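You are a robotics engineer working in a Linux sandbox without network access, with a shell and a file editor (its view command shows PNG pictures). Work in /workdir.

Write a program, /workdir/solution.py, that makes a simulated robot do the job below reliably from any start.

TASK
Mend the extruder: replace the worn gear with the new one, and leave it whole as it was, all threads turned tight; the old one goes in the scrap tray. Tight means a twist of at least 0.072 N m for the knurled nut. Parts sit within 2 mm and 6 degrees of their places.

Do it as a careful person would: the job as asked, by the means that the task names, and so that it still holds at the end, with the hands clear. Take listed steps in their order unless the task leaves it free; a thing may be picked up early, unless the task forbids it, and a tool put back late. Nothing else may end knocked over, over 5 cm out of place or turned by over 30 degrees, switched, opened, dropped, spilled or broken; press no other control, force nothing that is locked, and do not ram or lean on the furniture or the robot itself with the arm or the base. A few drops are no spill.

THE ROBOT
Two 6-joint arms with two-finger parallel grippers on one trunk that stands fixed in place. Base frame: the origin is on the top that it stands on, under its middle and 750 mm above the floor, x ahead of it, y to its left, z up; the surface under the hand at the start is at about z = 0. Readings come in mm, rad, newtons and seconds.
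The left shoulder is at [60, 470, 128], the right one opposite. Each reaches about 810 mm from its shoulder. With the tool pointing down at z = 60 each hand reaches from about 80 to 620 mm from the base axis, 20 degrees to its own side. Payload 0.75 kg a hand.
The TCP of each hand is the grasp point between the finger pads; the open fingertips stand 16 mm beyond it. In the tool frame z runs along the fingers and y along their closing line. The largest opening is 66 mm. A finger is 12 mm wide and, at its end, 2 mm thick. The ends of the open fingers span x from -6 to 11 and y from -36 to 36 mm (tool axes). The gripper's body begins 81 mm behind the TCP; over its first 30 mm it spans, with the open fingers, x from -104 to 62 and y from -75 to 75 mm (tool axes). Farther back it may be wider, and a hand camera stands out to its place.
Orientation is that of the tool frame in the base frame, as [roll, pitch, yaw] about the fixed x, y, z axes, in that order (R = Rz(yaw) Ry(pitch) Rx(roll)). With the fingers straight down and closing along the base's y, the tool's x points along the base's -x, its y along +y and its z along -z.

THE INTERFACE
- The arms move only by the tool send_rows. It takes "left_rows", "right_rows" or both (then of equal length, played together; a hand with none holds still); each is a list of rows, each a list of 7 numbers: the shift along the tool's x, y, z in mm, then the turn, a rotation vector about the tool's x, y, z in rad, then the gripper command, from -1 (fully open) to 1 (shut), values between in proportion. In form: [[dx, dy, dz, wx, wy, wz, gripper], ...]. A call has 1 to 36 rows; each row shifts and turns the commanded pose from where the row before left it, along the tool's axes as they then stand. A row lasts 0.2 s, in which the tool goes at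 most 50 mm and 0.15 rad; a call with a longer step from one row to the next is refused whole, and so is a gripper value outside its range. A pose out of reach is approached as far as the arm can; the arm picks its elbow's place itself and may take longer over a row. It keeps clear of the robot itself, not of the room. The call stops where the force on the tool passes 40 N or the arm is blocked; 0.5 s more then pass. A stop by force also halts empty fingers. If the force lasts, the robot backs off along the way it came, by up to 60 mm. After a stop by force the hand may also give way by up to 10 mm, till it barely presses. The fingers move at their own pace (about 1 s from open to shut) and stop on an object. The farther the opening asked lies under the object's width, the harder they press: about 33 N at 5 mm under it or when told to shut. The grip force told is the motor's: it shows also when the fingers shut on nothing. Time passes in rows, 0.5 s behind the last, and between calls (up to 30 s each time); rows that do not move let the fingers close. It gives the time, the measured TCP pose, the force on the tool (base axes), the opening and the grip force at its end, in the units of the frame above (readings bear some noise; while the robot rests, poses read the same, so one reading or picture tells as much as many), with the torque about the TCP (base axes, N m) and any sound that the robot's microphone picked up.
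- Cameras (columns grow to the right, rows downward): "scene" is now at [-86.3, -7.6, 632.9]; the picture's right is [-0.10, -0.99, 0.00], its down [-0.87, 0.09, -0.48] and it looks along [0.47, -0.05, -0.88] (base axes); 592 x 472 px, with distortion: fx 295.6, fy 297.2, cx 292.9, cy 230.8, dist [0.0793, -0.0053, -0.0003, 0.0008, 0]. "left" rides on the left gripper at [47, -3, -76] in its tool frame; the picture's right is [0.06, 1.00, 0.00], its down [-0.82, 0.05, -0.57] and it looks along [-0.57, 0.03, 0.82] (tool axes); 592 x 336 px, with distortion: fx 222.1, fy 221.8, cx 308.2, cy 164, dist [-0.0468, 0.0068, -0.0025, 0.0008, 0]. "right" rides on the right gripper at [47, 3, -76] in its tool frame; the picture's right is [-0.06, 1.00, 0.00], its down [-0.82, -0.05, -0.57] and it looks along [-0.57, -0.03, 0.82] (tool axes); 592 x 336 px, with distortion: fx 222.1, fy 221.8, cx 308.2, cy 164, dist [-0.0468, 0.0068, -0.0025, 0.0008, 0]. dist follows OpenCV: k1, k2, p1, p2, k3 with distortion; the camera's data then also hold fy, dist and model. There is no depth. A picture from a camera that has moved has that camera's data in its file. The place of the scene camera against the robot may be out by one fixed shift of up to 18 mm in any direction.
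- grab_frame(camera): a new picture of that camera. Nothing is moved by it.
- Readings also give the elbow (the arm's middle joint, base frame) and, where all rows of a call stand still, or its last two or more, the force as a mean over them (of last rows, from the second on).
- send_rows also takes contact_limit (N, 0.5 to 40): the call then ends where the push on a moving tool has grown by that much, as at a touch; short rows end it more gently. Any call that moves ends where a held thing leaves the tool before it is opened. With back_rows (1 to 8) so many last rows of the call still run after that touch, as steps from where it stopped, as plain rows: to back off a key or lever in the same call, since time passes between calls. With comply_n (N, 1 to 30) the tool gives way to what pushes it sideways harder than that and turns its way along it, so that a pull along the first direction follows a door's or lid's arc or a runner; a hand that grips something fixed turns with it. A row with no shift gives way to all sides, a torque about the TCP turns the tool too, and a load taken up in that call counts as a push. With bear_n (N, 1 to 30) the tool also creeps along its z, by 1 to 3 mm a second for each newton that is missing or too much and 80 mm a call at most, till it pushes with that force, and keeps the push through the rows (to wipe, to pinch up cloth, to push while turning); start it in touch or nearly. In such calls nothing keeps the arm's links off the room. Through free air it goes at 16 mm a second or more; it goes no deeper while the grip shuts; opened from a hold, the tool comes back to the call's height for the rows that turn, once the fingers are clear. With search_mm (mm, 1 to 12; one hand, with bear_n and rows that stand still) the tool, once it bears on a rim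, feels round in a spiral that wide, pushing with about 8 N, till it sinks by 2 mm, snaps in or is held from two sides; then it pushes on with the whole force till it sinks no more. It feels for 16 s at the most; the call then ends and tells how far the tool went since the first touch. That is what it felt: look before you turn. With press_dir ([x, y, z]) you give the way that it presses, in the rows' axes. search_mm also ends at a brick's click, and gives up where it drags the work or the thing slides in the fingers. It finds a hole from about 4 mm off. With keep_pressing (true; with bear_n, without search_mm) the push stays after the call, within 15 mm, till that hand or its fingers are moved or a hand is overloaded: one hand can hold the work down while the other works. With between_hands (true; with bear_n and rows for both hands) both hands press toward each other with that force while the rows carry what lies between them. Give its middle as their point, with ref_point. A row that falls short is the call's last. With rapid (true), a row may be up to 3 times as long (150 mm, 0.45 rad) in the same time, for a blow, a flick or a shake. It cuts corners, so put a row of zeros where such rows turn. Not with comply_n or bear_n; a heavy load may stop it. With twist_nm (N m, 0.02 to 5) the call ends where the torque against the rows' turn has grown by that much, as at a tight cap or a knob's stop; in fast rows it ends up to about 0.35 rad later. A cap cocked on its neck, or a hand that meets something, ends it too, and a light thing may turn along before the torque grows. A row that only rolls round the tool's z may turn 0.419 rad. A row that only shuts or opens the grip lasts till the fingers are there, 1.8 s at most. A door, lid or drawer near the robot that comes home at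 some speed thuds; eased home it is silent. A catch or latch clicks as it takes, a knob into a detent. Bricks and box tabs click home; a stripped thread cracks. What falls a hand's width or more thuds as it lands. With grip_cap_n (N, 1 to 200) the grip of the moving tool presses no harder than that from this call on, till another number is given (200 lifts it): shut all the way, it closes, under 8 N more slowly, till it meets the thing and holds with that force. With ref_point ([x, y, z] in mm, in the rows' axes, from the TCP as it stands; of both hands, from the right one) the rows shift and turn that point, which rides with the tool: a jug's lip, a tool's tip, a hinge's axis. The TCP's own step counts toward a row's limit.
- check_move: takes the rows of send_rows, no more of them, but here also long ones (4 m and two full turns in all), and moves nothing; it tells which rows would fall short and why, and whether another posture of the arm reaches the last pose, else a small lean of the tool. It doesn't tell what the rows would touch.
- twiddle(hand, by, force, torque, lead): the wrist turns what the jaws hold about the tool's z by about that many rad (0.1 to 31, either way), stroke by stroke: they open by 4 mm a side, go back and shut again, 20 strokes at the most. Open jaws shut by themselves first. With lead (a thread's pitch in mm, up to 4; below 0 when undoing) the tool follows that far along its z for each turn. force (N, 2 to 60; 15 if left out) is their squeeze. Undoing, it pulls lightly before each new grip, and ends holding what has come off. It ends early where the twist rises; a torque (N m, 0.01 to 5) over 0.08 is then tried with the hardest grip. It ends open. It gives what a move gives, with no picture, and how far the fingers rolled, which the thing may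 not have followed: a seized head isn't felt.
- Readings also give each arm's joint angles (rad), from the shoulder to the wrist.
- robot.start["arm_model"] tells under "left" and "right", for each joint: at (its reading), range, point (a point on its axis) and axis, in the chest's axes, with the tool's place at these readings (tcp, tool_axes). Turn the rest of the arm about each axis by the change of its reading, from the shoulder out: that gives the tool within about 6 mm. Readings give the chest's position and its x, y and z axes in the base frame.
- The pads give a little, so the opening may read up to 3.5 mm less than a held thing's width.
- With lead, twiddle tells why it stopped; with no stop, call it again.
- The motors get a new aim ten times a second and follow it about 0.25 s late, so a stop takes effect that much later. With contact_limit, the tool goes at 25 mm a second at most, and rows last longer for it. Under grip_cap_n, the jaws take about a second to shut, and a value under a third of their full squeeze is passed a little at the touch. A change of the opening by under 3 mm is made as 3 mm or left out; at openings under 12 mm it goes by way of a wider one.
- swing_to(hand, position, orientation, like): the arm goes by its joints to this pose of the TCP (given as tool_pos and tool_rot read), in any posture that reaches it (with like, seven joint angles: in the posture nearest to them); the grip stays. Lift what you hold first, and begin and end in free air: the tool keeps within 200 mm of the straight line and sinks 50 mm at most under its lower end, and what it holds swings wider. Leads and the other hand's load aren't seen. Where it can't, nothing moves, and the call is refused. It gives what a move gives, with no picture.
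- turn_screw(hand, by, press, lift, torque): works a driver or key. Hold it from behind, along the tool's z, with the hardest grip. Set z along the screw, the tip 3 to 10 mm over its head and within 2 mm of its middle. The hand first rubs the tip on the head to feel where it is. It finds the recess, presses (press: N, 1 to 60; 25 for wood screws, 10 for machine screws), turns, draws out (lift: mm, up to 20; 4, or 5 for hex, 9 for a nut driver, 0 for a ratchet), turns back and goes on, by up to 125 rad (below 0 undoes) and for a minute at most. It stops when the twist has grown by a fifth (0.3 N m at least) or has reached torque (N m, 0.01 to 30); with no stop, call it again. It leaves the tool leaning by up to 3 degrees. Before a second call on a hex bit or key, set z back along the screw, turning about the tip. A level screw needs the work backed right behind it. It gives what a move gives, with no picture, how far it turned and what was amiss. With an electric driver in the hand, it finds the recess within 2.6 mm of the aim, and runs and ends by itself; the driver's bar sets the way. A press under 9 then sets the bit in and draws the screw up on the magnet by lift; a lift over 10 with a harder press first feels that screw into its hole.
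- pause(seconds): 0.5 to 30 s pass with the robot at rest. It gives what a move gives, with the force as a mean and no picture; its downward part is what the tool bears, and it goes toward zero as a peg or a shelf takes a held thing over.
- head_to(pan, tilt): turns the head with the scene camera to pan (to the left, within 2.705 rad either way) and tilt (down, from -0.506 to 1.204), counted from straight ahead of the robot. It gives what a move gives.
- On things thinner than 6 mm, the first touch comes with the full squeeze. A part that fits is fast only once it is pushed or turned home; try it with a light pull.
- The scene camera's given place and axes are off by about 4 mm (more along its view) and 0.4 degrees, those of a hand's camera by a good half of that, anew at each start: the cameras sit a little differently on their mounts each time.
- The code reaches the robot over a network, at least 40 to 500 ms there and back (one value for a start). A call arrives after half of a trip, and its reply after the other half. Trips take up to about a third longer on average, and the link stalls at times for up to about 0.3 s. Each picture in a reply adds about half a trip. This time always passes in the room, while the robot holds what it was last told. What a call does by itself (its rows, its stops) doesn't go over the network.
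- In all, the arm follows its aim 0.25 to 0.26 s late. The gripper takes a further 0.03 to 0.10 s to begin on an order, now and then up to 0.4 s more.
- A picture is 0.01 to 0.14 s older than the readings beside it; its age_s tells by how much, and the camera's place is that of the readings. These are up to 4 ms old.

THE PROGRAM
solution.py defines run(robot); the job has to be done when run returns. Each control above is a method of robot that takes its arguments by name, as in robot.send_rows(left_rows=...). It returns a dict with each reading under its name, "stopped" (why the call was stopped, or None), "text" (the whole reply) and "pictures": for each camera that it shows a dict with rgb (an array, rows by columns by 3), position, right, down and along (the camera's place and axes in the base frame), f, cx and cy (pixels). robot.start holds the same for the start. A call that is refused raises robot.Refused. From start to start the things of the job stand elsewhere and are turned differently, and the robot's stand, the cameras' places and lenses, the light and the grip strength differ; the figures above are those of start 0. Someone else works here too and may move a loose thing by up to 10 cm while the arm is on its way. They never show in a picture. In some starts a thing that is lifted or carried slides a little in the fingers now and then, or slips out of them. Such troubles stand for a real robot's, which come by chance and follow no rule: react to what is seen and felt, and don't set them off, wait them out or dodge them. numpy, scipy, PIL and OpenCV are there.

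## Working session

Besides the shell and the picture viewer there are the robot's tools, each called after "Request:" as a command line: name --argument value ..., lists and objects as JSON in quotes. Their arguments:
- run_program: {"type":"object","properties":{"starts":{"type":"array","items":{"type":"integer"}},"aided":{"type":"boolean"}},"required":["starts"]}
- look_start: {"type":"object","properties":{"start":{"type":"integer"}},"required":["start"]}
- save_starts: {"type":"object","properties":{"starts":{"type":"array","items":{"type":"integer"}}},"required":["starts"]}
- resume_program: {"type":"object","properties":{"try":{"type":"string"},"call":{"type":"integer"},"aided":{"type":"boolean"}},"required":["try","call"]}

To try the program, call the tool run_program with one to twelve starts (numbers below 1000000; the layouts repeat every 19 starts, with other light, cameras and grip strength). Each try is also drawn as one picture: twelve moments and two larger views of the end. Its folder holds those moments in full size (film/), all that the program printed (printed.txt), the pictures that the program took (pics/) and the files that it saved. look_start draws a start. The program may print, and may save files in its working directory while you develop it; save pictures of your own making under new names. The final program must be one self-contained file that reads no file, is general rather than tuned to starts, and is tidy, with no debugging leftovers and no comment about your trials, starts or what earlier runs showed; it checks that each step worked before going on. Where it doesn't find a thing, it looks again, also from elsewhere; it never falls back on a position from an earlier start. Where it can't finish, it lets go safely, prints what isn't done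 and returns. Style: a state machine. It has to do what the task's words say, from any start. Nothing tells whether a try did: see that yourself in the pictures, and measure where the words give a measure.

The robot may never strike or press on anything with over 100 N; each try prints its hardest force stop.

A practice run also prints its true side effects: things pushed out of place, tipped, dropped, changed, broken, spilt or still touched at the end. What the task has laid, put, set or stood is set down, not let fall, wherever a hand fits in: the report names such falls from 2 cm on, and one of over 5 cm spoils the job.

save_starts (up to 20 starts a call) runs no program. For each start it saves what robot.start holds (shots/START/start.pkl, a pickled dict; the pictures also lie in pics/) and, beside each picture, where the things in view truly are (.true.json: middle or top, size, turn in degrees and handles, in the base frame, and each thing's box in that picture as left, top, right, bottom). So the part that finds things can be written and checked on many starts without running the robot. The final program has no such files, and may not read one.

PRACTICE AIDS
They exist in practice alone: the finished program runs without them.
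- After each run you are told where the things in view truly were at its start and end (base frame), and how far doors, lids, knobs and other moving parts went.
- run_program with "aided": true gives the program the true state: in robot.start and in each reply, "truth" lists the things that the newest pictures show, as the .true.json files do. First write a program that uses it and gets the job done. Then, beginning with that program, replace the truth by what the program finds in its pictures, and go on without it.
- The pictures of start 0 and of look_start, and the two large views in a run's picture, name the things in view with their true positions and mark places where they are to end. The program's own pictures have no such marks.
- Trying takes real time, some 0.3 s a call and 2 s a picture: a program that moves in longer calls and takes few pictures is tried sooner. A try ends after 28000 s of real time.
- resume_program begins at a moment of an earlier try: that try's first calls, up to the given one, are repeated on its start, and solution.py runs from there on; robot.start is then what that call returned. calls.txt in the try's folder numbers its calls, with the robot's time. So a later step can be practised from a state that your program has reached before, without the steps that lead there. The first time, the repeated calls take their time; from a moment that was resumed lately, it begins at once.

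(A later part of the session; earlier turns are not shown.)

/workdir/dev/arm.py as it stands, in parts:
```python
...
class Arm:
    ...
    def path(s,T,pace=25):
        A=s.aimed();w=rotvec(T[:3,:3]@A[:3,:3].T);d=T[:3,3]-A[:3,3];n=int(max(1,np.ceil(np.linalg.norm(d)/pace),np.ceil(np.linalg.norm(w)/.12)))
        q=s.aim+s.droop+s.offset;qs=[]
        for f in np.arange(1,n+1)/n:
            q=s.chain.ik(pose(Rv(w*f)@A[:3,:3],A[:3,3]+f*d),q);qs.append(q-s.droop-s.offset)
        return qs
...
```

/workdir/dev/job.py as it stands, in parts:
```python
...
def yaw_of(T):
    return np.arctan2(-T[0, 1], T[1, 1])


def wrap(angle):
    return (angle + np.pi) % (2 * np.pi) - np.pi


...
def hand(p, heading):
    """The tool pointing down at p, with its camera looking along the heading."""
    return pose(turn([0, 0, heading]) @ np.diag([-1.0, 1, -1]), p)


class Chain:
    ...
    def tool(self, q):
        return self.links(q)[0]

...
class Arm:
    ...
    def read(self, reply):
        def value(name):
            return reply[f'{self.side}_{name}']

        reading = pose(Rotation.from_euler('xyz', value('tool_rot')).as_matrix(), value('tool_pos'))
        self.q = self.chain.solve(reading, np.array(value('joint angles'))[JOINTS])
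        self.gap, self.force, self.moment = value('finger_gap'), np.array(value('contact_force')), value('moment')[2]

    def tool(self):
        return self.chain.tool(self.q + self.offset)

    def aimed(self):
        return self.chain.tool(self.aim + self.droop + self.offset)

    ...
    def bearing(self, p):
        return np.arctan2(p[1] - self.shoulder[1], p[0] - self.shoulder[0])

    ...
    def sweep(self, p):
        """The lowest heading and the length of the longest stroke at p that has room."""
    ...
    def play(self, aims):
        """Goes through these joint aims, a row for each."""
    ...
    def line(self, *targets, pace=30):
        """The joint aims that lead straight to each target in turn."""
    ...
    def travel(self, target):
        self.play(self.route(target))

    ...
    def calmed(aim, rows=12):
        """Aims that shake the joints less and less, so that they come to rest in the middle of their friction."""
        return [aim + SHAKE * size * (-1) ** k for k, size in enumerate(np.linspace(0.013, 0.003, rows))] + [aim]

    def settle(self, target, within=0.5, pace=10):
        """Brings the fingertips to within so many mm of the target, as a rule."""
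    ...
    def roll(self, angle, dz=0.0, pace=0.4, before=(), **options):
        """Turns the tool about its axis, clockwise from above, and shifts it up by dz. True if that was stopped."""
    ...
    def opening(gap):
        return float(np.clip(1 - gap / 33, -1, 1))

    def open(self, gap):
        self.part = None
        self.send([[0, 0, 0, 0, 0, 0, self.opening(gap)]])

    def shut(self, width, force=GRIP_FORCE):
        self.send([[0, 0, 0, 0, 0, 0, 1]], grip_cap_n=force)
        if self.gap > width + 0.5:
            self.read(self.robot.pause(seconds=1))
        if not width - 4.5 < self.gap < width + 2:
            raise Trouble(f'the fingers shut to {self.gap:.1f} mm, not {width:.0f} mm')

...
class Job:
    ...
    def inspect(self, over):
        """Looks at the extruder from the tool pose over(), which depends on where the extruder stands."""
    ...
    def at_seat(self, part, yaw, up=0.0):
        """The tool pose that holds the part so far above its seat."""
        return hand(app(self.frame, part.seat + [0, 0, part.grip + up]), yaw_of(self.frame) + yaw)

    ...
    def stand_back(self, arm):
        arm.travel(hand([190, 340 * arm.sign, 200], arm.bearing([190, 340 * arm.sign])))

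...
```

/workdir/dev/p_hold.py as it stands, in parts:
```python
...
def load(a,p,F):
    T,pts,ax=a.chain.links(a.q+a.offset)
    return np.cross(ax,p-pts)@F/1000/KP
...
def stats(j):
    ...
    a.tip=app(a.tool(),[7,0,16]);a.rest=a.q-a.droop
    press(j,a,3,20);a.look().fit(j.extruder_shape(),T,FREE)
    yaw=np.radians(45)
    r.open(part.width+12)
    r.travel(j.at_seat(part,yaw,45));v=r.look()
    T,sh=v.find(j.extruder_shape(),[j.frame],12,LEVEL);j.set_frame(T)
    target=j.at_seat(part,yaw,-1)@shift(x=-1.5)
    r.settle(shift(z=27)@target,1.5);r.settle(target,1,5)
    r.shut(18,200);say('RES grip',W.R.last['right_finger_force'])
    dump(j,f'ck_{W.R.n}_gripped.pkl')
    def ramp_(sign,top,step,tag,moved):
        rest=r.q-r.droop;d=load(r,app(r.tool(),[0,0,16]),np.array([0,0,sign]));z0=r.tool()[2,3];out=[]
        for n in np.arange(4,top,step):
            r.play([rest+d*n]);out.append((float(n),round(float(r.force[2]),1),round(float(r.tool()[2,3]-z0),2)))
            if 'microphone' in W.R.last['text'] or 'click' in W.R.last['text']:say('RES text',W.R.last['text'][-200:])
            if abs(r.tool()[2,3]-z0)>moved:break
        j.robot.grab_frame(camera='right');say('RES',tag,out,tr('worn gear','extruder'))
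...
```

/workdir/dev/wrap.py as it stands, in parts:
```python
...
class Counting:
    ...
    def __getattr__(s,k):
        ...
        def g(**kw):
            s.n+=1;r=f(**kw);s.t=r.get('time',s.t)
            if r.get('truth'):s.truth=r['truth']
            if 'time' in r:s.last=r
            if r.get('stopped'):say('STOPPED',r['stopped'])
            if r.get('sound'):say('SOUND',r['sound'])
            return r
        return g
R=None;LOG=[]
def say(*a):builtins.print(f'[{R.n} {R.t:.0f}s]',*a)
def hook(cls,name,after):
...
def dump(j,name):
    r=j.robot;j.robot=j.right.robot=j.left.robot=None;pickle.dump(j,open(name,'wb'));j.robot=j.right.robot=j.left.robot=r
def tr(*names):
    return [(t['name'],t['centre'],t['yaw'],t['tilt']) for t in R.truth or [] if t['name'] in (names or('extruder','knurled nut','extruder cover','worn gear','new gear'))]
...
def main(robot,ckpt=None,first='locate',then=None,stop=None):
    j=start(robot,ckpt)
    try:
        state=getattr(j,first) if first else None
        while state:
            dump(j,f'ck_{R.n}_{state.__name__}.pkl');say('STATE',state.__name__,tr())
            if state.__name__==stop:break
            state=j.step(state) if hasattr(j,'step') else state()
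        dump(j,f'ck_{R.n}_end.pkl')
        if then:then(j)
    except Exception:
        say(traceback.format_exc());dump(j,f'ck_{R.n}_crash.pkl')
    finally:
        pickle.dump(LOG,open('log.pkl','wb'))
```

Request:
run_program --starts '[19,38,10,29]' --aided true

```text
start 19: the program ran to its end; ended at 305 s after 123 calls; force stops 0; side effects: ex nut0 is still touched; picture: runs/021_start19/film.png
truly, at the start (base frame, mm): extruder middle [163.0, -225.0, 46.0], turned -91.0 degrees; extruder cover middle [163.0, -225.0, 77.0], turned -91.0 degrees; new gear middle [226.0, 12.0, 13.0], turned -88.0 degrees; knurled nut middle [147.0, -209.0, 89.0], turned -91.0 degrees; knurled nut middle [178.0, -240.0, 89.0], turned -91.0 degrees; scrap top [205.0, 134.0, 4.0], turned -99.0 degrees; cell charger test button middle [330.0, 390.0, 25.0], slid to -0.0 (shut 0.0, open 3.0); cell charger middle [400.0, 390.0, 17.0], turned -90.0 degrees; leaflet middle [376.0, -265.0, 169.0], turned -90.0 degrees; rough bracket middle [220.0, 470.0, 21.0], turned -90.0 degrees; bench power supply volts dial middle [399.0, 222.0, 75.0], turned to 0.0 degrees (shut 0.0, open 180.0); pasted board middle [225.0, 350.0, 6.0], turned -86.0 degrees; bench power supply power switch middle [403.0, 240.0, 28.0], turned to -7.0 degrees (shut -7.0, open 7.0); soldering iron middle [325.0, -490.0, 39.0], turned -90.0 degrees; soldering iron cord middle [306.0, -428.0, 6.0]; battery cell middle [220.0, 275.0, 9.0], turned 0.0 degrees
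truly, at the end (base frame, mm): extruder middle [156.0, -226.0, 46.0], turned -94.0 degrees; new gear middle [226.0, 12.0, 13.0], turned -88.0 degrees; knurled nut middle [105.0, -108.0, 38.0], turned 29.0 degrees; knurled nut middle [40.0, -188.0, 7.0], turned -158.0 degrees; scrap top [205.0, 134.0, 4.0], turned -99.0 degrees; spares tray middle [228.0, -43.0, 5.0], turned -88.0 degrees; pasted board middle [225.0, 350.0, 6.0], turned -86.0 degrees; battery cell middle [220.0, 275.0, 9.0], turned 0.0 degrees; battery cell middle [210.0, 240.0, 9.0], turned 0.0 degrees; cell charger test button middle [330.0, 390.0, 25.0], slid to -0.0 (shut 0.0, open 3.0); rough bracket middle [220.0, 470.0, 21.0], turned -90.0 degrees; test fan middle [319.0, 190.0, 42.0], turned to 0.0 degrees (shut 0.0, open 360.0); scrap tray middle [205.0, 134.0, 10.0], turned -99.0 degrees; bench power supply volts dial middle [399.0, 222.0, 75.0], turned to 0.0 degrees (shut 0.0, open 180.0); cell charger middle [400.0, 390.0, 17.0], turned -90.0 degrees; bench power supply power switch middle [403.0, 240.0, 28.0], turned to -7.0 degrees (shut -7.0, open 7.0)
truly, parts that move: cell charger test button slides from 0 (shut) to 3 (open) mm: -0 at the start, -0 to -0 on the way, -0 at the end; bench power supply volts dial turns from 0 (shut) to 180 (open) degrees: 0 at the start, 0 to 0 on the way, 0 at the end; bench power supply power switch turns from -7 (shut) to 7 (open) degrees: -7 at the start, -7 to -7 on the way, -7 at the end; test fan turns from 0 (shut) to 360 (open) degrees: 0 at the start, 0 to 0 on the way, 0 at the end
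7.0], -91.0, 0), ('new gear', [226.0, 12.0, 13.0], -88.0, 0), ('knurled nut', [147.0, -209.0, 89.0], -91.0, 0), ('knurled nut', [178.0, -240.0, 89.0], -91.0, 0)]
[30 42s]  place [  44.   -194.     -1.14]
[34 52s]  find v9 0.89 at [ 166.83 -227.06   -1.48] -90.0 moved [ 0.15  0.4  -0.33]
[36 60s]  settle 2 [-0.   -0.61 -1.68] [-0.34  0.01  0.17]
[38 67s]  settle 2 [-0.25  0.02  0.48] [-0.02 -0.18  0.07]
[64 149s]  creep 4 lag [ 0.17 -1.39 -2.85] z 105.4 F [ 0.8  1.6 -2. ]
[65 151s]  creep -4 lag [-0.04 -0.6  -0.36] z 103.8 F [-0.7  1.9 -2.1]
[68 161s]  creep 4 lag [-0.09 -1.88 -2.22] z 106.0 F [ 0.1  0.1 -1. ]
[69 163s]  creep -4 lag [ 0.18 -0.96  0.2 ] z 104.4 F [ 1.3  1.7 -0.1]
[72 172s]  creep 4 lag [ 0.32 -1.96 -1.69] z 106.5 F [ 1.1 -0.5 -1.5]
[73 173s]  shut 16.1
[74 175s]  creep 5.0 lag [-1.29 -3.63 -4.25] z 109.0 F [ 0.3  0.1 -2.2]
[78 179s]  hold v10 0.9 [-0.36  0.21 16.99] [-0.18 -1.97  0.  ]
[80 187s]  settle 2 [-0.77 -1.28 -0.83] [-0.15 -0.    0.02]
[81 190s]  creep -9 lag [-0.5   2.42  6.34] z 18.7 F [-0.5 -2.5 14.1]
[83 193s] STATE take_off_nut [('extruder', [164.0, -226.0, 46.0], -91.0, 0), ('extruder cover', [164.0, -226.0, 77.0], -91.0, 0), ('new gear', [226.0, 12.0, 13.0], -88.0, 0), ('knurled nut', [149.0, -210.0, 89.0], -91.0, 0), ('knurled nut', [40.0, -188.0, 7.0], -158.0, 0)]
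[84 193s]  place [ 108.   -106.     -1.14]
[88 202s]  find v11 0.94 at [ 167.56 -228.27   -1.04] -90.7 moved [ 1.19 -1.01  0.1 ]
[90 210s]  settle 2 [ 0.33 -0.3   0.82] [ 0.03  0.1  -0.08]
[91 214s]  settle 1 [ 0.33 -0.11 -0.26] [-0.12  0.02 -0.13]
[117 296s]  creep 4 lag [-7.2   2.42 -0.1 ] z 108.0 F [-2.9  4.3 -1.2]
[118 297s]  shut 16.3
[119 298s]  creep 5.6 lag [-6.04  1.11 -2.58] z 111.1 F [-3.   3.6 -2.6]
[123 305s] Traceback (most recent call last):
  File "/workdir/dev/wrap.py", line 57, in main
    state=j.step(state) if hasattr(j,'step') else state()
                                                  ~~~~~^^
  File "/workdir/dev/job.py", line 1011, in take_off_nut
    self.put_down(arm, place)
    ~~~~~~~~~~~~~^^^^^^^^^^^^
  File "/workdir/dev/job.py", line 908, in put_down
    self.measure_hold(arm, arm.look())
    ~~~~~~~~~~~~~~~~~^^^^^^^^^^^^^^^^^
  File "/workdir/dev/wrap.py", line 23, in g
    n=R.n;r=f(s,*a,**k);after(s,a,k,r,R.n-n);return r
            ~^^^^^^^^^^
  File "/workdir/dev/job.py", line 825, in measure_hold
    raise Trouble(f'the {arm.part.name} does not show in the fingers')
job.Trouble: the knurled nut does not show in the fingers

start 38: the program ran to its end; ended at 291 s after 120 calls; force stops 0; side effects: ex nut0 is still touched; picture: runs/021_start38/film.png
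truly, at the start (base frame, mm): extruder middle [163.0, -225.0, 46.0], turned -91.0 degrees; extruder cover middle [163.0, -225.0, 77.0], turned -91.0 degrees; new gear middle [226.0, 12.0, 13.0], turned -88.0 degrees; knurled nut middle [147.0, -209.0, 89.0], turned -91.0 degrees; knurled nut middle [178.0, -240.0, 89.0], turned -91.0 degrees; scrap top [205.0, 134.0, 4.0], turned -99.0 degrees; leaflet middle [376.0, -265.0, 169.0], turned -90.0 degrees; cell charger test button middle [330.0, 390.0, 25.0], slid to -0.0 (shut 0.0, open 3.0); cell charger middle [400.0, 390.0, 17.0], turned -90.0 degrees; soldering iron middle [325.0, -490.0, 39.0], turned -90.0 degrees; reflow hot plate start button middle [252.0, 525.0, 28.0], slid to -0.0 (shut 0.0, open 3.0); soldering iron cord middle [306.0, -428.0, 6.0]; iron rest middle [300.0, -490.0, 24.0], turned -90.0 degrees; bench power supply volts dial middle [399.0, 222.0, 75.0], turned to 0.0 degrees (shut 0.0, open 180.0); rough bracket middle [220.0, 470.0, 21.0], turned -90.0 degrees; insert press knob middle [416.0, -20.0, 230.0], slid to -0.0 (shut 0.0, open 75.0)
truly, at the end (base frame, mm): extruder middle [158.0, -226.0, 46.0], turned -91.0 degrees; extruder cover middle [158.0, -225.0, 77.0], turned -91.0 degrees; new gear middle [226.0, 12.0, 13.0], turned -88.0 degrees; knurled nut middle [137.0, -97.0, 37.0], turned 138.0 degrees; knurled nut middle [45.0, -171.0, 7.0], turned 3.0 degrees; scrap top [205.0, 134.0, 4.0], turned -99.0 degrees; spares tray middle [228.0, -43.0, 5.0], turned -88.0 degrees; pasted board middle [225.0, 350.0, 6.0], turned -86.0 degrees; battery cell middle [220.0, 275.0, 9.0], turned 0.0 degrees; battery cell middle [210.0, 240.0, 9.0], turned 0.0 degrees; cell charger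 test button middle [330.0, 390.0, 25.0], slid to -0.0 (shut 0.0, open 3.0); rough bracket middle [220.0, 470.0, 21.0], turned -90.0 degrees; scrap tray middle [205.0, 134.0, 10.0], turned -99.0 degrees; test fan middle [319.0, 190.0, 42.0], turned to 0.0 degrees (shut 0.0, open 360.0); reflow hot plate start button middle [252.0, 525.0, 28.0], slid to -0.0 (shut 0.0, open 3.0); bench power supply volts dial middle [399.0, 222.0, 75.0], turned to 0.0 degrees (shut 0.0, open 180.0)
truly, parts that move: cell charger test button slides from 0 (shut) to 3 (open) mm: -0 at the start, -0 to -0 on the way, -0 at the end; reflow hot plate start button slides from 0 (shut) to 3 (open) mm: -0 at the start, -0 to -0 on the way, -0 at the end; bench power supply volts dial turns from 0 (shut) to 180 (open) degrees: 0 at the start, 0 to 0 on the way, 0 at the end; insert press knob slides from 0 (shut) to 75 (open) mm: -0 at the start, -0 to -0 on the way, -0 at the end; bench power supply power switch turns from -7 (shut) to 7 (open) degrees: -7 at the start, -7 to -7 on the way, -7 at the end; test fan turns from 0 (shut) to 360 (open) degrees: 0 at the start, 0 to 0 on the way, 0 at the end
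06] T [ 169.46 -229.25   -0.73] -90.9
[29 40s] STATE take_off_nut [('extruder', [163.0, -225.0, 46.0], -91.0, 0), ('extruder cover', [163.0, -225.0, 77.0], -91.0, 0), ('new gear', [226.0, 12.0, 13.0], -88.0, 0), ('knurled nut', [147.0, -209.0, 89.0], -91.0, 0), ('knurled nut', [178.0, -240.0, 89.0], -91.0, 0)]
[30 40s]  place [  52.   -178.     -0.73]
[34 50s]  find v9 0.9 at [ 169.12 -229.13   -0.81] -90.6 moved [-0.19  0.22 -0.08]
[36 58s]  settle 2 [-0.64  0.72 -0.98] [ 0.12 -0.04 -0.03]
[39 68s]  settle 3 [ 0.38 -0.01 -0.51] [-0.08  0.11 -0.1 ]
[65 149s]  creep 4 lag [-0.06 -0.79 -2.16] z 106.1 F [ 1.1  2.9 -1.9]
[66 152s]  creep -4 lag [ 0.34 -0.31  0.13] z 104.4 F [1.4 1.3 2.6]
[69 161s]  creep 4 lag [ 0.07 -1.12 -1.28] z 107.0 F [ 1.   1.1 -1.1]
[70 162s]  shut 16.4
[71 164s]  creep 5.7 lag [-0.61 -3.47 -1.68] z 112.3 F [-1.6 -1.5 -1.9]
[75 168s]  hold v10 0.97 [-0.45  0.15 17.83] [-0.28 -0.11 -0.  ]
[77 176s]  settle 2 [ 0.72 -0.46 -0.22] [-0.1  -0.01 -0.06]
[78 179s]  creep -9 lag [-1.05  2.81  5.11] z 19.1 F [ 0.3 -1.   7.7]
[80 181s] STATE take_off_nut [('extruder', [164.0, -225.0, 46.0], -91.0, 0), ('extruder cover', [164.0, -225.0, 77.0], -91.0, 0), ('new gear', [226.0, 12.0, 13.0], -88.0, 0), ('knurled nut', [149.0, -210.0, 89.0], -91.0, 0), ('knurled nut', [45.0, -171.0, 7.0], 3.0, 0)]
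[81 181s]  place [140.   -98.    -0.73]
[85 190s]  find v11 0.93 at [ 170.29 -230.16   -0.41] -90.6 moved [ 1.77 -0.87  0.31]
[87 198s]  settle 2 [-0.1  -0.04 -0.48] [-0.2   0.12 -0.34]
[88 202s]  settle 1 [ 0.23 -0.05  0.18] [ 0.13 -0.03  0.1 ]
[114 283s]  creep 4 lag [-6.41  1.67 -0.54] z 108.6 F [-4.8 -0.8 -1.2]
[115 284s]  shut 16.4
[116 286s]  creep 5.1 lag [-5.33  1.14 -3.48] z 110.8 F [-3.   2.9 -2.4]
[120 291s] Traceback (most recent call last):
  File "/workdir/dev/wrap.py", line 57, in main
    state=j.step(state) if hasattr(j,'step') else state()
                                                  ~~~~~^^
  File "/workdir/dev/job.py", line 1011, in take_off_nut
    self.put_down(arm, place)
    ~~~~~~~~~~~~~^^^^^^^^^^^^
  File "/workdir/dev/job.py", line 908, in put_down
    self.measure_hold(arm, arm.look())
    ~~~~~~~~~~~~~~~~~^^^^^^^^^^^^^^^^^
  File "/workdir/dev/wrap.py", line 23, in g
    n=R.n;r=f(s,*a,**k);after(s,a,k,r,R.n-n);return r
            ~^^^^^^^^^^
  File "/workdir/dev/job.py", line 825, in measure_hold
    raise Trouble(f'the {arm.part.name} does not show in the fingers')
job.Trouble: the knurled nut does not show in the fingers

start 10: the program ran to its end; ended at 352 s after 144 calls; force stops 0; side effects: none; picture: runs/021_start10/film.png
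truly, at the start (base frame, mm): extruder middle [201.0, -214.0, 46.0], turned -81.0 degrees; extruder cover middle [201.0, -214.0, 77.0], turned -81.0 degrees; new gear middle [211.0, 63.0, 13.0], turned -79.0 degrees; knurled nut middle [183.0, -201.0, 89.0], turned -81.0 degrees; knurled nut middle [219.0, -227.0, 89.0], turned -81.0 degrees; scrap top [210.0, 229.0, 4.0], turned -98.0 degrees; leaflet middle [376.0, -165.0, 169.0], turned -90.0 degrees; bench power supply volts dial middle [399.0, 322.0, 75.0], turned to 0.0 degrees (shut 0.0, open 180.0); soldering iron middle [325.0, -390.0, 39.0], turned -90.0 degrees; cell charger test button middle [330.0, 490.0, 25.0], slid to -0.0 (shut 0.0, open 3.0); cell charger middle [400.0, 490.0, 17.0], turned -90.0 degrees; iron rest middle [300.0, -390.0, 24.0], turned -90.0 degrees; bench power supply power switch middle [403.0, 340.0, 28.0], turned to -7.0 degrees (shut -7.0, open 7.0); soldering iron cord middle [306.0, -328.0, 6.0]; bench power supply output button middle [405.0, 248.0, 85.0], slid to -0.0 (shut 0.0, open 3.0); test fan middle [319.0, 290.0, 42.0], turned to 0.0 degrees (shut 0.0, open 360.0)
truly, at the end (base frame, mm): extruder middle [201.0, -214.0, 46.0], turned -79.0 degrees; extruder cover middle [201.0, -214.0, 77.0], turned -79.0 degrees; new gear middle [211.0, 63.0, 13.0], turned -79.0 degrees; knurled nut middle [183.0, -202.0, 94.0], turned -115.0 degrees; knurled nut middle [75.0, -210.0, 7.0], turned -145.0 degrees; scrap top [210.0, 229.0, 4.0], turned -98.0 degrees; battery cell middle [210.0, 340.0, 9.0], turned 0.0 degrees; battery cell middle [220.0, 375.0, 9.0], turned 0.0 degrees; soldering iron cord middle [306.0, -328.0, 6.0]; leaflet middle [376.0, -165.0, 169.0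], turned -90.0 degrees; test fan middle [319.0, 290.0, 42.0], turned to 0.0 degrees (shut 0.0, open 360.0); scrap tray middle [210.0, 229.0, 10.0], turned -98.0 degrees; soldering iron middle [325.0, -390.0, 39.0], turned -90.0 degrees; pasted board middle [225.0, 450.0, 6.0], turned -86.0 degrees; spares tray middle [221.0, 9.0, 5.0], turned -79.0 degrees; iron rest middle [300.0, -390.0, 24.0], turned -90.0 degrees
truly, parts that move: bench power supply volts dial turns from 0 (shut) to 180 (open) degrees: 0 at the start, 0 to 0 on the way, 0 at the end; cell charger test button slides from 0 (shut) to 3 (open) mm: -0 at the start, -0 to -0 on the way, -0 at the end; bench power supply power switch turns from -7 (shut) to 7 (open) degrees: -7 at the start, -7 to -7 on the way, -7 at the end; bench power supply output button slides from 0 (shut) to 3 (open) mm: -0 at the start, -0 to -0 on the way, -0 at the end; test fan turns from 0 (shut) to 360 (open) degrees: 0 at the start, 0 to 0 on the way, 0 at the end; reflow hot plate start button slides from 0 (shut) to 3 (open) mm: -0 at the start, -0 to -0 on the way, -0 at the end
  creep 4 lag [ 1.51 -0.7  -1.4 ] z 108.3 F [ 0.7  0.2 -2. ]
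[66 142s]  shut 16.3
[67 144s]  creep 5.1 lag [-0.84 -1.78 -2.93] z 111.9 F [ 1.   0.4 -2.1]
[71 148s]  hold v10 1.0 [-1.15  0.07 19.49] [-0.03 -0.11 -0.  ]
[73 155s]  settle 2 [ 0.74  0.08 -0.03] [ 0.2  -0.09  0.01]
[74 158s]  creep -9 lag [0.94 1.51 3.59] z 19.8 F [ 0.6 -0.7  7.6]
[76 161s] STATE take_off_nut [('extruder', [202.0, -215.0, 46.0], -80.0, 0), ('extruder cover', [202.0, -215.0, 77.0], -80.0, 0), ('new gear', [211.0, 63.0, 13.0], -79.0, 0), ('knurled nut', [184.0, -202.0, 89.0], -80.0, 0), ('knurled nut', [75.0, -210.0, 7.0], -145.0, 0)]
[77 161s]  place [ 108.   -114.     -0.23]
[81 170s]  find v11 0.92 at [ 196.45 -212.14   -0.3 ] -78.9 moved [ 0.96 -0.45 -0.07]
[83 177s]  settle 2 [-0.4   0.03 -0.42] [-0.18 -0.19  0.22]
[84 181s]  settle 1 [-0.11  0.13  0.38] [ 0.12 -0.06 -0.14]
[110 259s]  creep 4 lag [-0.75 -0.39 -2.49] z 107.0 F [-0.1 -0.2 -1.1]
[111 261s]  creep -4 lag [-0.64 -0.1   0.59] z 106.1 F [-1.   0.2  1.1]
[114 270s]  creep 4 lag [-1.65 -0.1  -2.28] z 107.2 F [-0.7  1.1 -1.2]
[115 272s]  creep -4 lag [-1.24  0.5   0.1 ] z 105.6 F [-0.4 -0.3  3.7]
[118 281s]  creep 4 lag [-1.05 -0.31 -2.59] z 106.9 F [ 0.2  2.4 -1.3]
[119 283s]  creep -4 lag [-1.03 -0.31  0.09] z 105.6 F [-0.5 -0.3  1.6]
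[122 292s]  creep 4 lag [-0.85 -0.39 -2.79] z 106.7 F [-0.2  1.6 -1.6]
[123 294s]  creep -4 lag [-1.03  0.19 -0.01] z 105.5 F [1.1 0.8 1.2]
[126 303s]  creep 4 lag [-1.47 -0.29 -2.27] z 107.2 F [ 0.1  1.9 -0.4]
[127 305s]  creep -4 lag [-1.12 -0.01 -0.31] z 105.2 F [-0.5  1.5  0.2]
[130 314s]  creep 4 lag [-1.26 -0.26 -2.36] z 107.2 F [-0.9  3.1 -0.5]
[131 316s]  creep -4 lag [-1.03 -0.28 -0.39] z 105.1 F [0.4 1.9 1.1]
[134 325s]  creep 4 lag [-0.86 -0.19 -2.48] z 107.0 F [ 0.6  1.1 -0.9]
[135 327s]  creep -4 lag [-0.93  0.09 -0.11] z 105.4 F [0.4 1.  0.9]
[138 335s]  creep 4 lag [-1.56 -0.48 -2.27] z 107.2 F [-0.1  1.9 -2.7]
[139 338s]  creep -4 lag [-0.74  0.22 -0.1 ] z 105.4 F [-0.4 -0.8  0.7]
[142 346s]  creep 4 lag [-1.56  0.02 -2.67] z 106.8 F [ 0.2  3.5 -2.7]
[143 349s]  creep -4 lag [-0.83  0.41 -0.2 ] z 105.3 F [-1.  -0.7  2.5]
[144 352s] Traceback (most recent call last):
  File "/workdir/dev/wrap.py", line 57, in main
    state=j.step(state) if hasattr(j,'step') else state()
                                                  ~~~~~^^
  File "/workdir/dev/job.py", line 1008, in take_off_nut
    raise Trouble('the nut does not come off')
job.Trouble: the nut does not come off

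start 29: the program ran to its end; ended at 328 s after 138 calls; force stops 0; side effects: ex cover is still touched; picture: runs/021_start29/film.png
truly, at the start (base frame, mm): extruder middle [201.0, -214.0, 46.0], turned -81.0 degrees; extruder cover middle [201.0, -214.0, 77.0], turned -81.0 degrees; new gear middle [211.0, 63.0, 13.0], turned -79.0 degrees; knurled nut middle [183.0, -201.0, 89.0], turned -81.0 degrees; knurled nut middle [219.0, -227.0, 89.0], turned -81.0 degrees; scrap top [210.0, 229.0, 4.0], turned -98.0 degrees; cell charger test button middle [330.0, 490.0, 25.0], slid to -0.0 (shut 0.0, open 3.0); cell charger middle [400.0, 490.0, 17.0], turned -90.0 degrees; bench power supply volts dial middle [399.0, 322.0, 75.0], turned to 0.0 degrees (shut 0.0, open 180.0); bench power supply power switch middle [403.0, 340.0, 28.0], turned to -7.0 degrees (shut -7.0, open 7.0); bench power supply output button middle [405.0, 248.0, 85.0], slid to -0.0 (shut 0.0, open 3.0); test fan middle [319.0, 290.0, 42.0], turned to 0.0 degrees (shut 0.0, open 360.0); pasted board middle [225.0, 450.0, 6.0], turned -86.0 degrees; leaflet middle [376.0, -165.0, 169.0], turned -90.0 degrees; reflow hot plate start button middle [252.0, 625.0, 28.0], slid to -0.0 (shut 0.0, open 3.0); soldering station power switch middle [457.0, -372.0, 68.0], turned to -7.0 degrees (shut -7.0, open 7.0)
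truly, at the end (base frame, mm): extruder middle [201.0, -214.0, 46.0], turned -81.0 degrees; extruder cover middle [201.0, -214.0, 79.0], turned -81.0 degrees; new gear middle [211.0, 63.0, 13.0], turned -79.0 degrees; knurled nut middle [109.0, -121.0, 7.0], turned -163.0 degrees; knurled nut middle [74.0, -233.0, 7.0], turned -129.0 degrees; scrap top [210.0, 229.0, 4.0], turned -98.0 degrees; soldering iron cord middle [306.0, -328.0, 6.0]; battery cell middle [210.0, 340.0, 9.0], turned 0.0 degrees; leaflet middle [376.0, -165.0, 169.0], turned -90.0 degrees; battery cell middle [220.0, 375.0, 9.0], turned 0.0 degrees; soldering iron middle [325.0, -390.0, 39.0], turned -90.0 degrees; test fan middle [319.0, 290.0, 42.0], turned to 0.0 degrees (shut 0.0, open 360.0); iron rest middle [300.0, -390.0, 24.0], turned -90.0 degrees; scrap tray middle [210.0, 229.0, 10.0], turned -98.0 degrees; pasted board middle [225.0, 450.0, 6.0], turned -86.0 degrees; spares tray middle [221.0, 9.0, 5.0], turned -79.0 degrees
truly, parts that move: cell charger test button slides from 0 (shut) to 3 (open) mm: -0 at the start, -0 to -0 on the way, -0 at the end; bench power supply volts dial turns from 0 (shut) to 180 (open) degrees: 0 at the start, 0 to 0 on the way, 0 at the end; bench power supply power switch turns from -7 (shut) to 7 (open) degrees: -7 at the start, -7 to -7 on the way, -7 at the end; bench power supply output button slides from 0 (shut) to 3 (open) mm: -0 at the start, -0 to -0 on the way, -0 at the end; test fan turns from 0 (shut) to 360 (open) degrees: 0 at the start, 0 to 0 on the way, 0 at the end; reflow hot plate start button slides from 0 (shut) to 3 (open) mm: -0 at the start, -0 to -0 on the way, -0 at the end; soldering station power switch turns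 from -7 (shut) to 7 (open) degrees: -7 at the start, -7 to -7 on the way, -7 at the end
0.56  1.55  4.53] z 19.5 F [-0.1 -4.5 16.5]
[77 170s] STATE take_off_nut [('extruder', [202.0, -214.0, 46.0], -81.0, 0), ('extruder cover', [202.0, -214.0, 77.0], -81.0, 0), ('new gear', [211.0, 63.0, 13.0], -79.0, 0), ('knurled nut', [184.0, -202.0, 89.0], -81.0, 0), ('knurled nut', [74.0, -233.0, 7.0], -129.0, 0)]
[78 170s]  place [ 100.   -122.     -0.15]
[82 180s]  find v11 0.95 at [ 195.3  -212.61   -0.09] -80.2 moved [ 0.74 -0.16  0.06]
[84 187s]  settle 2 [ 0.    0.12 -0.12] [ 0.01 -0.11 -0.08]
[87 197s]  settle 3 [-0.05 -0.51  0.07] [-0.05 -0.2   0.14]
[113 277s]  creep 4 lag [-1.28  0.39 -1.15] z 108.2 F [-0.9  0.6 -1.2]
[114 278s]  shut 16.4
[115 279s]  creep 5.4 lag [-0.42 -1.48 -2.89] z 111.8 F [-1.2 -1.3 -2. ]
[119 284s]  hold v12 0.94 [ 0.68  0.19 17.59] [ 0.02 -1.03 -0.  ]
[120 288s]  settle 1 [ 1.35  0.64 -0.53] [ 0.09 -0.4  -0.06]
[121 290s]  creep -9 lag [0.47 1.19 5.45] z 19.4 F [-0.8 -2.7 14.7]
[123 293s] STATE take_off_nut [('extruder', [201.0, -214.0, 46.0], -81.0, 0), ('extruder cover', [201.0, -214.0, 77.0], -81.0, 0), ('new gear', [211.0, 63.0, 13.0], -79.0, 0), ('knurled nut', [109.0, -121.0, 7.0], -163.0, 0), ('knurled nut', [74.0, -233.0, 7.0], -129.0, 0)]
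[123 293s] STATE take_off_cover [('extruder', [201.0, -214.0, 46.0], -81.0, 0), ('extruder cover', [201.0, -214.0, 77.0], -81.0, 0), ('new gear', [211.0, 63.0, 13.0], -79.0, 0), ('knurled nut', [109.0, -121.0, 7.0], -163.0, 0), ('knurled nut', [74.0, -233.0, 7.0], -129.0, 0)]
[125 295s]  place [  76.   -298.     -0.15]
[129 299s]  find v13 0.89 at [ 194.66 -211.8     0.21] -80.6 moved [-0.63  0.65  0.36]
[131 307s]  settle 2 [-0.35  0.39 -0.19] [-0.03 -0.01  0.25]
[135 321s]  settle 4 [-0.33 -0.29 -0.11] [-0.06  0.01 -0.06]
[136 323s]  shut 41.3
[137 325s]  creep 4 lag [-0.76 -0.69 -2.2 ] z 92.9 F [ 0.1  1.5 -3.3]
[138 328s]  creep -4 lag [-0.24  0.2   0.96] z 92.0 F [-0.7  0.2  0.7]
[138 328s] Traceback (most recent call last):
  File "/workdir/dev/wrap.py", line 57, in main
    state=j.step(state) if hasattr(j,'step') else state()
                                                  ~~~~~^^
  File "/workdir/dev/job.py", line 1029, in take_off_cover
    self.take_off(self.cover, self.free_place(self.cover, self.frame[:3, 3], [self.right]))
    ~~~~~~~~~~~~~^^^^^^^^^^^^^^^^^^^^^^^^^^^^^^^^^^^^^^^^^^^^^^^^^^^^^^^^^^^^^^^^^^^^^^^^^^
  File "/workdir/dev/job.py", line 1023, in take_off
    raise Trouble(f'the {part.name} does not come off')
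job.Trouble: the cover does not come off
```

```bash
cd /workdir; for d in runs/021*; do echo $d; grep -E "RES|Trouble|Slipped|touch|press|over" $d/printed.txt | grep -v STATE | cut -c1-520; done
```

```text
runs/021_start10
    raise Trouble('the nut does not come off')
job.Trouble: the nut does not come off
runs/021_start19
    raise Trouble(f'the {arm.part.name} does not show in the fingers')
job.Trouble: the knurled nut does not show in the fingers
runs/021_start29
  File "/workdir/dev/job.py", line 1029, in take_off_cover
    self.take_off(self.cover, self.free_place(self.cover, self.frame[:3, 3], [self.right]))
    raise Trouble(f'the {part.name} does not come off')
job.Trouble: the cover does not come off
runs/021_start38
    raise Trouble(f'the {arm.part.name} does not show in the fingers')
job.Trouble: the knurled nut does not show in the fingers
```

```bash
cd /workdir; python - <<'E'
s=open('dev/wrap.py').read()
s=s.replace("""            if 'time' in r:s.last=r
""","""            if 'time' in r:s.last=r
            CALLS.append((s.n,k,kw,{a:b for a,b in r.items() if a!='pictures'}))
""")
s=s.replace("""R=None;LOG=[]
def say(*a):builtins.print(f'[{R.n} {R.t:.0f}s]',*a)""","""R=None;LOG=[];CALLS=[];OUT=open('say.txt','w',buffering=1)
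def say(*a):builtins.print(f'[{R.n} {R.t:.0f}s]',*a,file=OUT)""")
s=s.replace("pickle.dump(LOG,open('log.pkl','wb'))","pickle.dump(LOG,open('log.pkl','wb'));pickle.dump(CALLS,open('calls.pkl','wb'))")
open('dev/wrap.py','w').write(s)
E
cat > solution.py <<'E'
import sys;sys.path.insert(0,'/workdir/dev')
import wrap as W
from wrap import *
def probe(j):
    arm=j.right;nut=j.nuts[1]
    low, span = arm.sweep(j.at_seat(nut, 0)[:3, 3]);yaw = low - yaw_of(j.frame)
    say('low',np.degrees(low),np.degrees(span))
    arm.open(28)
    j.inspect(lambda: j.at_seat(nut, yaw, 28))
    arm.settle(j.at_seat(nut, yaw, nut.lift + 3), 1)
    arm.settle(j.at_seat(nut, yaw, nut.lift))
    def rep(t):
        j.robot.grab_frame(camera='right')
        say(t,(arm.tool()-arm.aimed())[:3,3],'F',arm.force,'M',arm.moment,'gap',arm.gap,W.R.last['right_finger_force'],[x[1:] for x in tr('extruder','knurled nut') if x[1][2]>30])
    for k in range(12):
        arm.shut(18);rep('shut')
        arm.roll(-span);rep('turn')
        arm.roll(span, .4, before=[arm.opening(28)]);rep('back')
    say(W.R.last['text'],list(W.R.last))
def run(robot): W.main(robot,ckpt='021_start19/ck_83_take_off_nut.pkl',first=None,then=probe)
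E
```

```text
(no output)
```

Request:
resume_program --try "021_start19" --call 83 --aided true

```text
start 19: the program ran to its end; ended at 313 s after 80 calls; force stops 0; side effects: none; picture: runs/022_start19/film.png
truly, at the start (base frame, mm): extruder middle [163.0, -225.0, 46.0], turned -91.0 degrees; extruder cover middle [163.0, -225.0, 77.0], turned -91.0 degrees; new gear middle [226.0, 12.0, 13.0], turned -88.0 degrees; knurled nut middle [147.0, -209.0, 89.0], turned -91.0 degrees; knurled nut middle [178.0, -240.0, 89.0], turned -91.0 degrees; scrap top [205.0, 134.0, 4.0], turned -99.0 degrees; cell charger test button middle [330.0, 390.0, 25.0], slid to -0.0 (shut 0.0, open 3.0); cell charger middle [400.0, 390.0, 17.0], turned -90.0 degrees; leaflet middle [376.0, -265.0, 169.0], turned -90.0 degrees; rough bracket middle [220.0, 470.0, 21.0], turned -90.0 degrees; bench power supply volts dial middle [399.0, 222.0, 75.0], turned to 0.0 degrees (shut 0.0, open 180.0); pasted board middle [225.0, 350.0, 6.0], turned -86.0 degrees; bench power supply power switch middle [403.0, 240.0, 28.0], turned to -7.0 degrees (shut -7.0, open 7.0); soldering iron middle [325.0, -490.0, 39.0], turned -90.0 degrees; soldering iron cord middle [306.0, -428.0, 6.0]; battery cell middle [220.0, 275.0, 9.0], turned 0.0 degrees
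truly, at the end (base frame, mm): extruder middle [162.0, -225.0, 46.0], turned -91.0 degrees; extruder cover middle [162.0, -225.0, 77.0], turned -91.0 degrees; new gear middle [226.0, 12.0, 13.0], turned -88.0 degrees; knurled nut middle [147.0, -209.0, 94.0], turned -9.0 degrees; knurled nut middle [40.0, -188.0, 7.0], turned -158.0 degrees; scrap top [205.0, 134.0, 4.0], turned -99.0 degrees; pasted board middle [225.0, 350.0, 6.0], turned -86.0 degrees; battery cell middle [220.0, 275.0, 9.0], turned 0.0 degrees; spares tray middle [228.0, -43.0, 5.0], turned -88.0 degrees; battery cell middle [210.0, 240.0, 9.0], turned 0.0 degrees; cell charger test button middle [330.0, 390.0, 25.0], slid to -0.0 (shut 0.0, open 3.0); rough bracket middle [220.0, 470.0, 21.0], turned -90.0 degrees; leaflet middle [376.0, -265.0, 169.0], turned -90.0 degrees; test fan middle [319.0, 190.0, 42.0], turned to 0.0 degrees (shut 0.0, open 360.0); bench power supply volts dial middle [399.0, 222.0, 75.0], turned to 0.0 degrees (shut 0.0, open 180.0); scrap tray middle [205.0, 134.0, 10.0], turned -99.0 degrees
truly, parts that move: cell charger test button slides from 0 (shut) to 3 (open) mm: -0 at the start, -0 to -0 on the way, -0 at the end; bench power supply volts dial turns from 0 (shut) to 180 (open) degrees: 0 at the start, 0 to 0 on the way, 0 at the end; bench power supply power switch turns from -7 (shut) to 7 (open) degrees: -7 at the start, -7 to -7 on the way, -7 at the end; test fan turns from 0 (shut) to 360 (open) degrees: 0 at the start, 0 to 0 on the way, 0 at the end
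```

```bash
cd /workdir; grep -v " shut 1" runs/022_start19/say.txt | sed 's/\.0,/,/g; s/\.0\]/]/g; s/  */ /g' | cut -c1-900
```

```text
[83 193s] low -30.263434613557003 187.2
[87 202s] find v0 0.9 at [ 167.19 -228.11 -1.11] -90.7 moved [ 0.92 -0.91 0.03]
[89 210s] settle 2 [ 0.03 -0.72 0.79] [-0.09 0.1 -0.03]
[91 217s] settle 2 [-0.17 -0.43 -0.22] [ 0.01 -0.15 -0.13]
[93 218s] shut [-0.63 0.6 0.08] F [-0.8 1.3 0.3] M 0.05 gap 16.6 23.3 [([164, -225, 46], -91, 0), ([149, -210, 89], -91, 0)]
[95 221s] turn [ 0.65 -0.42 0.49] F [ 0.7 1.4 -0.2] M -0.02 gap 16.6 23.0 [([164, -225, 46], -91, 0), ([149, -210, 89], 95, 0)]
[97 225s] back [ 0.22 -0.69 0.21] F [0. 0.5 0.6] M 0.03 gap 28.5 0.1 [([164, -225, 46], -91, 0), ([149, -210, 89], 95, 0)]
[99 226s] shut [ 0.4 -0.48 0.13] F [1.3 0.4 0.1] M 0.0 gap 16.3 24.0 [([164, -225, 46], -91, 0), ([149, -210, 89], 95, 0)]
[101 229s] turn [-1.23 0.27 0.34] F [-1.8 0.5 -0.2] M -0.03 gap 16.1 23.8 [([163, -226, 46], -91, 0), ([148, -210, 90], -77, 0)]
[103 233s] back [-0.74 -0.19 0.08] F [-0.4 1.1 -0.2] M 0.05 gap 28.3 0.1 [([163, -226, 46], -91, 0), ([148, -210, 90], -77, 0)]
[105 234s] shut [-0.34 -0.31 0.18] F [ 0. 0.7 -0.1] M -0.01 gap 16.1 24.4 [([163, -226, 46], -91, 0), ([148, -210, 90], -77, 0)]
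[107 237s] turn [-0.84 -0.06 0.73] F [ 0.5 0. -0.2] M -0.03 gap 16.3 24.9 [([163, -226, 46], -91, 0), ([148, -210, 90], 110, 0)]
[109 240s] back [-0.39 -0.19 0.2 ] F [ 0.8 1.5 -0.1] M 0.04 gap 28.3 0.1 [([163, -226, 46], -91, 0), ([148, -210, 90], 110, 0)]
[111 242s] shut [-0.49 -0.15 0.32] F [0.6 1.5 0.5] M 0.0 gap 16.3 23.7 [([163, -226, 46], -91, 0), ([148, -210, 90], 110, 0)]
[113 245s] turn [-1.09 -0.06 0.43] F [-1.7 -1. 0.3] M -0.02 gap 16.3 24.2 [([163, -226, 46], -91, 0), ([148, -210, 91], -63, 0)]
[115 248s] back [-0.23 -0.39 0.01] F [-0.1 0.1 0. ] M 0.07 gap 28.3 0.1 [([163, -226, 46], -91, 0), ([148, -210, 91], -63, 0)]
[117 250s] shut [-0.66 0.02 0. ] F [-0.6 -0.4 1. ] M 0.0 gap 16.3 23.8 [([163, -225, 46], -91, 0), ([148, -210, 91], -64, 0)]
[119 253s] turn [-0.74 -0.06 0.34] F [-0.5 -0.2 -0.8] M -0.06 gap 16.3 23.8 [([163, -225, 46], -91, 0), ([148, -210, 91], 123, 0)]
[121 257s] back [ 0.11 -0.14 0.05] F [0.3 0.3 0.3] M 0.06 gap 28.3 0.1 [([163, -225, 46], -91, 0), ([148, -210, 91], 123, 0)]
[123 258s] shut [-0.69 -0.02 0.08] F [-0.6 0.4 1.3] M 0.02 gap 16.3 23.9 [([163, -225, 46], -91, 0), ([148, -210, 91], 123, 0)]
[125 261s] turn [-1. 0.31 0.38] F [-0.7 0.1 2.3] M -0.05 gap 16.3 23.3 [([163, -225, 46], -91, 0), ([148, -210, 91], -50, 0)]
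[127 265s] back [-0.63 -0.16 0.03] F [ 0.3 -0.9 0. ] M 0.06 gap 28.3 0.1 [([163, -225, 46], -91, 0), ([148, -210, 91], -50, 0)]
[129 266s] shut [-0.65 0.27 -0.03] F [ 0.6 -0.4 0.9] M 0.04 gap 16.6 23.2 [([163, -225, 46], -91, 0), ([148, -210, 91], -51, 0)]
[131 269s] turn [-1.45 0.72 0.47] F [-1.5 -0.2 2.8] M -0.03 gap 16.6 23.3 [([163, -225, 46], -91, 0), ([148, -210, 92], 137, 0)]
[133 273s] back [-0.94 -0.2 0.07] F [-0.1 0.4 -0.7] M 0.04 gap 27.6 0.1 [([163, -225, 46], -91, 0), ([148, -210, 92], 137, 0)]
[135 274s] shut [-0.56 -0.07 0.11] F [ 0.3 2.2 -0.6] M 0.04 gap 16.3 23.4 [([163, -225, 46], -91, 0), ([148, -210, 92], 137, 0)]
[137 277s] turn [-1.88 0.38 0.44] F [-2. -0.6 1.7] M -0.07 gap 16.3 23.6 [([163, -225, 46], -91, 0), ([148, -210, 92], -36, 0)]
[139 281s] back [-0.45 -0.69 0.2 ] F [-0.7 -0.2 -0.9] M 0.01 gap 28.3 0.0 [([163, -225, 46], -91, 0), ([148, -210, 92], -36, 0)]
[141 282s] shut [-0.26 -0.66 0.23] F [ 0.3 0.5 -0.3] M 0.02 gap 16.3 23.9 [([163, -225, 46], -91, 0), ([148, -210, 92], -36, 0)]
[143 285s] turn [-2.43 0.57 0.43] F [-2.3 -0.9 3. ] M -0.06 gap 16.3 24.0 [([163, -225, 46], -91, 0), ([147, -210, 93], 150, 0)]
[145 288s] back [-0.24 -0.02 0.15] F [ 0. 0.1 -0.7] M 0.05 gap 28.3 0.0 [([163, -225, 46], -91, 0), ([147, -210, 93], 150, 0)]
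[147 290s] shut [-0.63 -0.18 0.1 ] F [-0.7 0.2 -0.1] M 0.05 gap 16.3 24.0 [([163, -225, 46], -91, 0), ([147, -209, 93], 151, 0)]
[149 293s] turn [-2.47 0.76 0.61] F [-1.9 0.7 0.8] M -0.06 gap 16.3 24.4 [([163, -225, 46], -91, 0), ([147, -209, 93], -23, 0)]
[151 296s] back [-0.78 -0.02 0.14] F [-0.5 -0.9 -0.5] M 0.04 gap 28.3 0.0 [([163, -225, 46], -91, 0), ([147, -209, 93], -22, 0)]
[153 298s] shut [-1.08 0.14 0.2 ] F [-1. -0.2 -0.6] M 0.07 gap 16.1 24.1 [([163, -225, 46], -91, 0), ([147, -209, 93], -22, 0)]
[155 301s] turn [-2.32 0.76 0.41] F [-3. -0.1 2.9] M -0.04 gap 16.3 24.1 [([163, -225, 46], -91, 0), ([147, -209, 93], 164, 0)]
[157 304s] back [-0.5 -0.33 0.14] F [ 0. 0.8 -0.3] M 0.03 gap 28.3 0.1 [([163, -225, 46], -91, 0), ([147, -209, 93], 164, 0)]
[159 306s] shut [-0.49 -0.4 0.19] F [-1.9 -0.8 2.7] M 0.01 gap 16.3 24.1 [([163, -225, 46], -91, 0), ([147, -209, 93], 164, 0)]
[161 309s] turn [-2.56 0.67 0.43] F [-1.4 0.6 0.4] M -0.03 gap 16.3 23.8 [([162, -225, 46], -91, 0), ([148, -210, 94], -9, 1)]
[163 312s] back [-0.54 -0.12 0.13] F [-0.1 0.2 0.5] M 0.04 gap 28.3 0.2 [([162, -225, 46], -91, 0), ([147, -209, 94], -9, 0)]
[163 312s] time: 312.2
left_tool_pos: [189, 341.7, 199.1]
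left_tool_rot: [3.128, 0.005, 2.36]
left_contact_force: [-0.1, -1.2, 0.4]
left_moment: [0, 0.01, -0.02]
left_finger_gap: 66.0
left_finger_force: 0.0
left_joint angles: [0.798, -0.593, 0, 2.201, -0.014, 1.531, 0.016]
left_elbow: [-23.3, 554.9, 410]
right_tool_pos: [146.1, -217.9, 109.4]
right_tool_rot: [-3.105, -0.075, 2.63]
right_contact_force: [-0.1, 0.2, 0.5]
right_moment: [-0.06, -0.02, 0.04]
right_finger_gap: 28.3
right_finger_force: 0.2
right_joint angles: [1.182, -0.201, 0, 2.203, 0.087, 1.168, 1.655]
right_elbow: [59.1, -471.1, 433.9]
right joints allow a turn about the tool's z of: [1.396, -4.712]
chest position: [-0.1, -0, 128]
chest axes: [[1, 0, 0], [0, 1, 0], [0, 0, 1]]
head pan, tilt: [-0.045, 0.983] ['stopped', 'text', 'time', 'left_tool_pos', 'left_tool_rot', 'left_contact_force', 'left_moment', 'left_finger_gap', 'left_finger_force', 'left_joint angles', 'left_elbow', 'right_tool_pos', 'right_tool_rot', 'right_contact_force', 'right_moment', 'right_finger_gap', 'right_finger_force', 'right_joint angles', 'right_elbow', "right joints allow a turn about the tool's z of", 'chest position', 'chest axes', 'head pan, tilt', 'truth', 'pictures']
```

```bash
cd /workdir; cat > solution.py <<'E'
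import sys;sys.path.insert(0,'/workdir/dev')
import wrap as W
from wrap import *
def probe(j):
    a=j.right;out=[]
    for side,p in ((j.right,[163,-225,130]),(j.right,[200,-20,60]),(j.left,[200,100,60])):
        a=side
        a.travel(hand(p,a.bearing(p)+.7));q0=a.aim.copy();S=np.array([1,1,-1,1,1,1])
        seq=[0,30,0,-30,0,30]+list(range(27,-31,-3))+list(range(-27,31,3))
        rec=[]
        for s in seq:
            a.play([q0+S*s/1000]);rec.append(np.r_[s,(a.q-q0)*S*1000,a.force])
        for s in (0,):
            for k in range(3):
                a.play([q0+S*0.02*(-1)**k]+a.calmed(q0));rec.append(np.r_[99,(a.q-q0)*S*1000,a.force])
        out.append(np.array(rec));j.stand_back(a)
    pickle.dump(out,open('fr.pkl','wb'))
def run(robot): W.main(robot,stop='measure',then=probe)
E
cat > tmp/fr.py <<'E'
import pickle,sys,glob,numpy as np,cv2
np.set_printoptions(precision=1,suppress=True,linewidth=200)
rows=[]
for f in sorted(glob.glob(sys.argv[1]+'*/fr.pkl')):
  for R in pickle.load(open(f,'rb')):
    d=R[:,1:7]-R[:,:1]
    up=d[[1,4,5]].mean(0);dn=d[[2,3]].mean(0);sd=d[14:26];su=d[34:46]
    print('band big',(dn-up)/2,'slow',(sd.mean(0)-su.mean(0))/2,'sd',(sd.std(0)+su.std(0))/2,'mid',(dn+up)/2,'calm',R[46:,1:7].mean(0))
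    ims=[]
    for k in range(6):
        im=np.full((160,210,3),255,np.uint8);P=np.int32(np.c_[105+3*R[5:46,0],80-3*(d[5:46,k])])
        cv2.line(im,(0,80),(210,80),(200,200,200));cv2.polylines(im,[P],False,(0,0,0));cv2.rectangle(im,(0,0),(209,159),(255,0,0));ims.append(im)
    rows.append(np.hstack(ims))
cv2.imwrite('tmp/a.png',np.vstack(rows))
E
```

```text
(no output)
```

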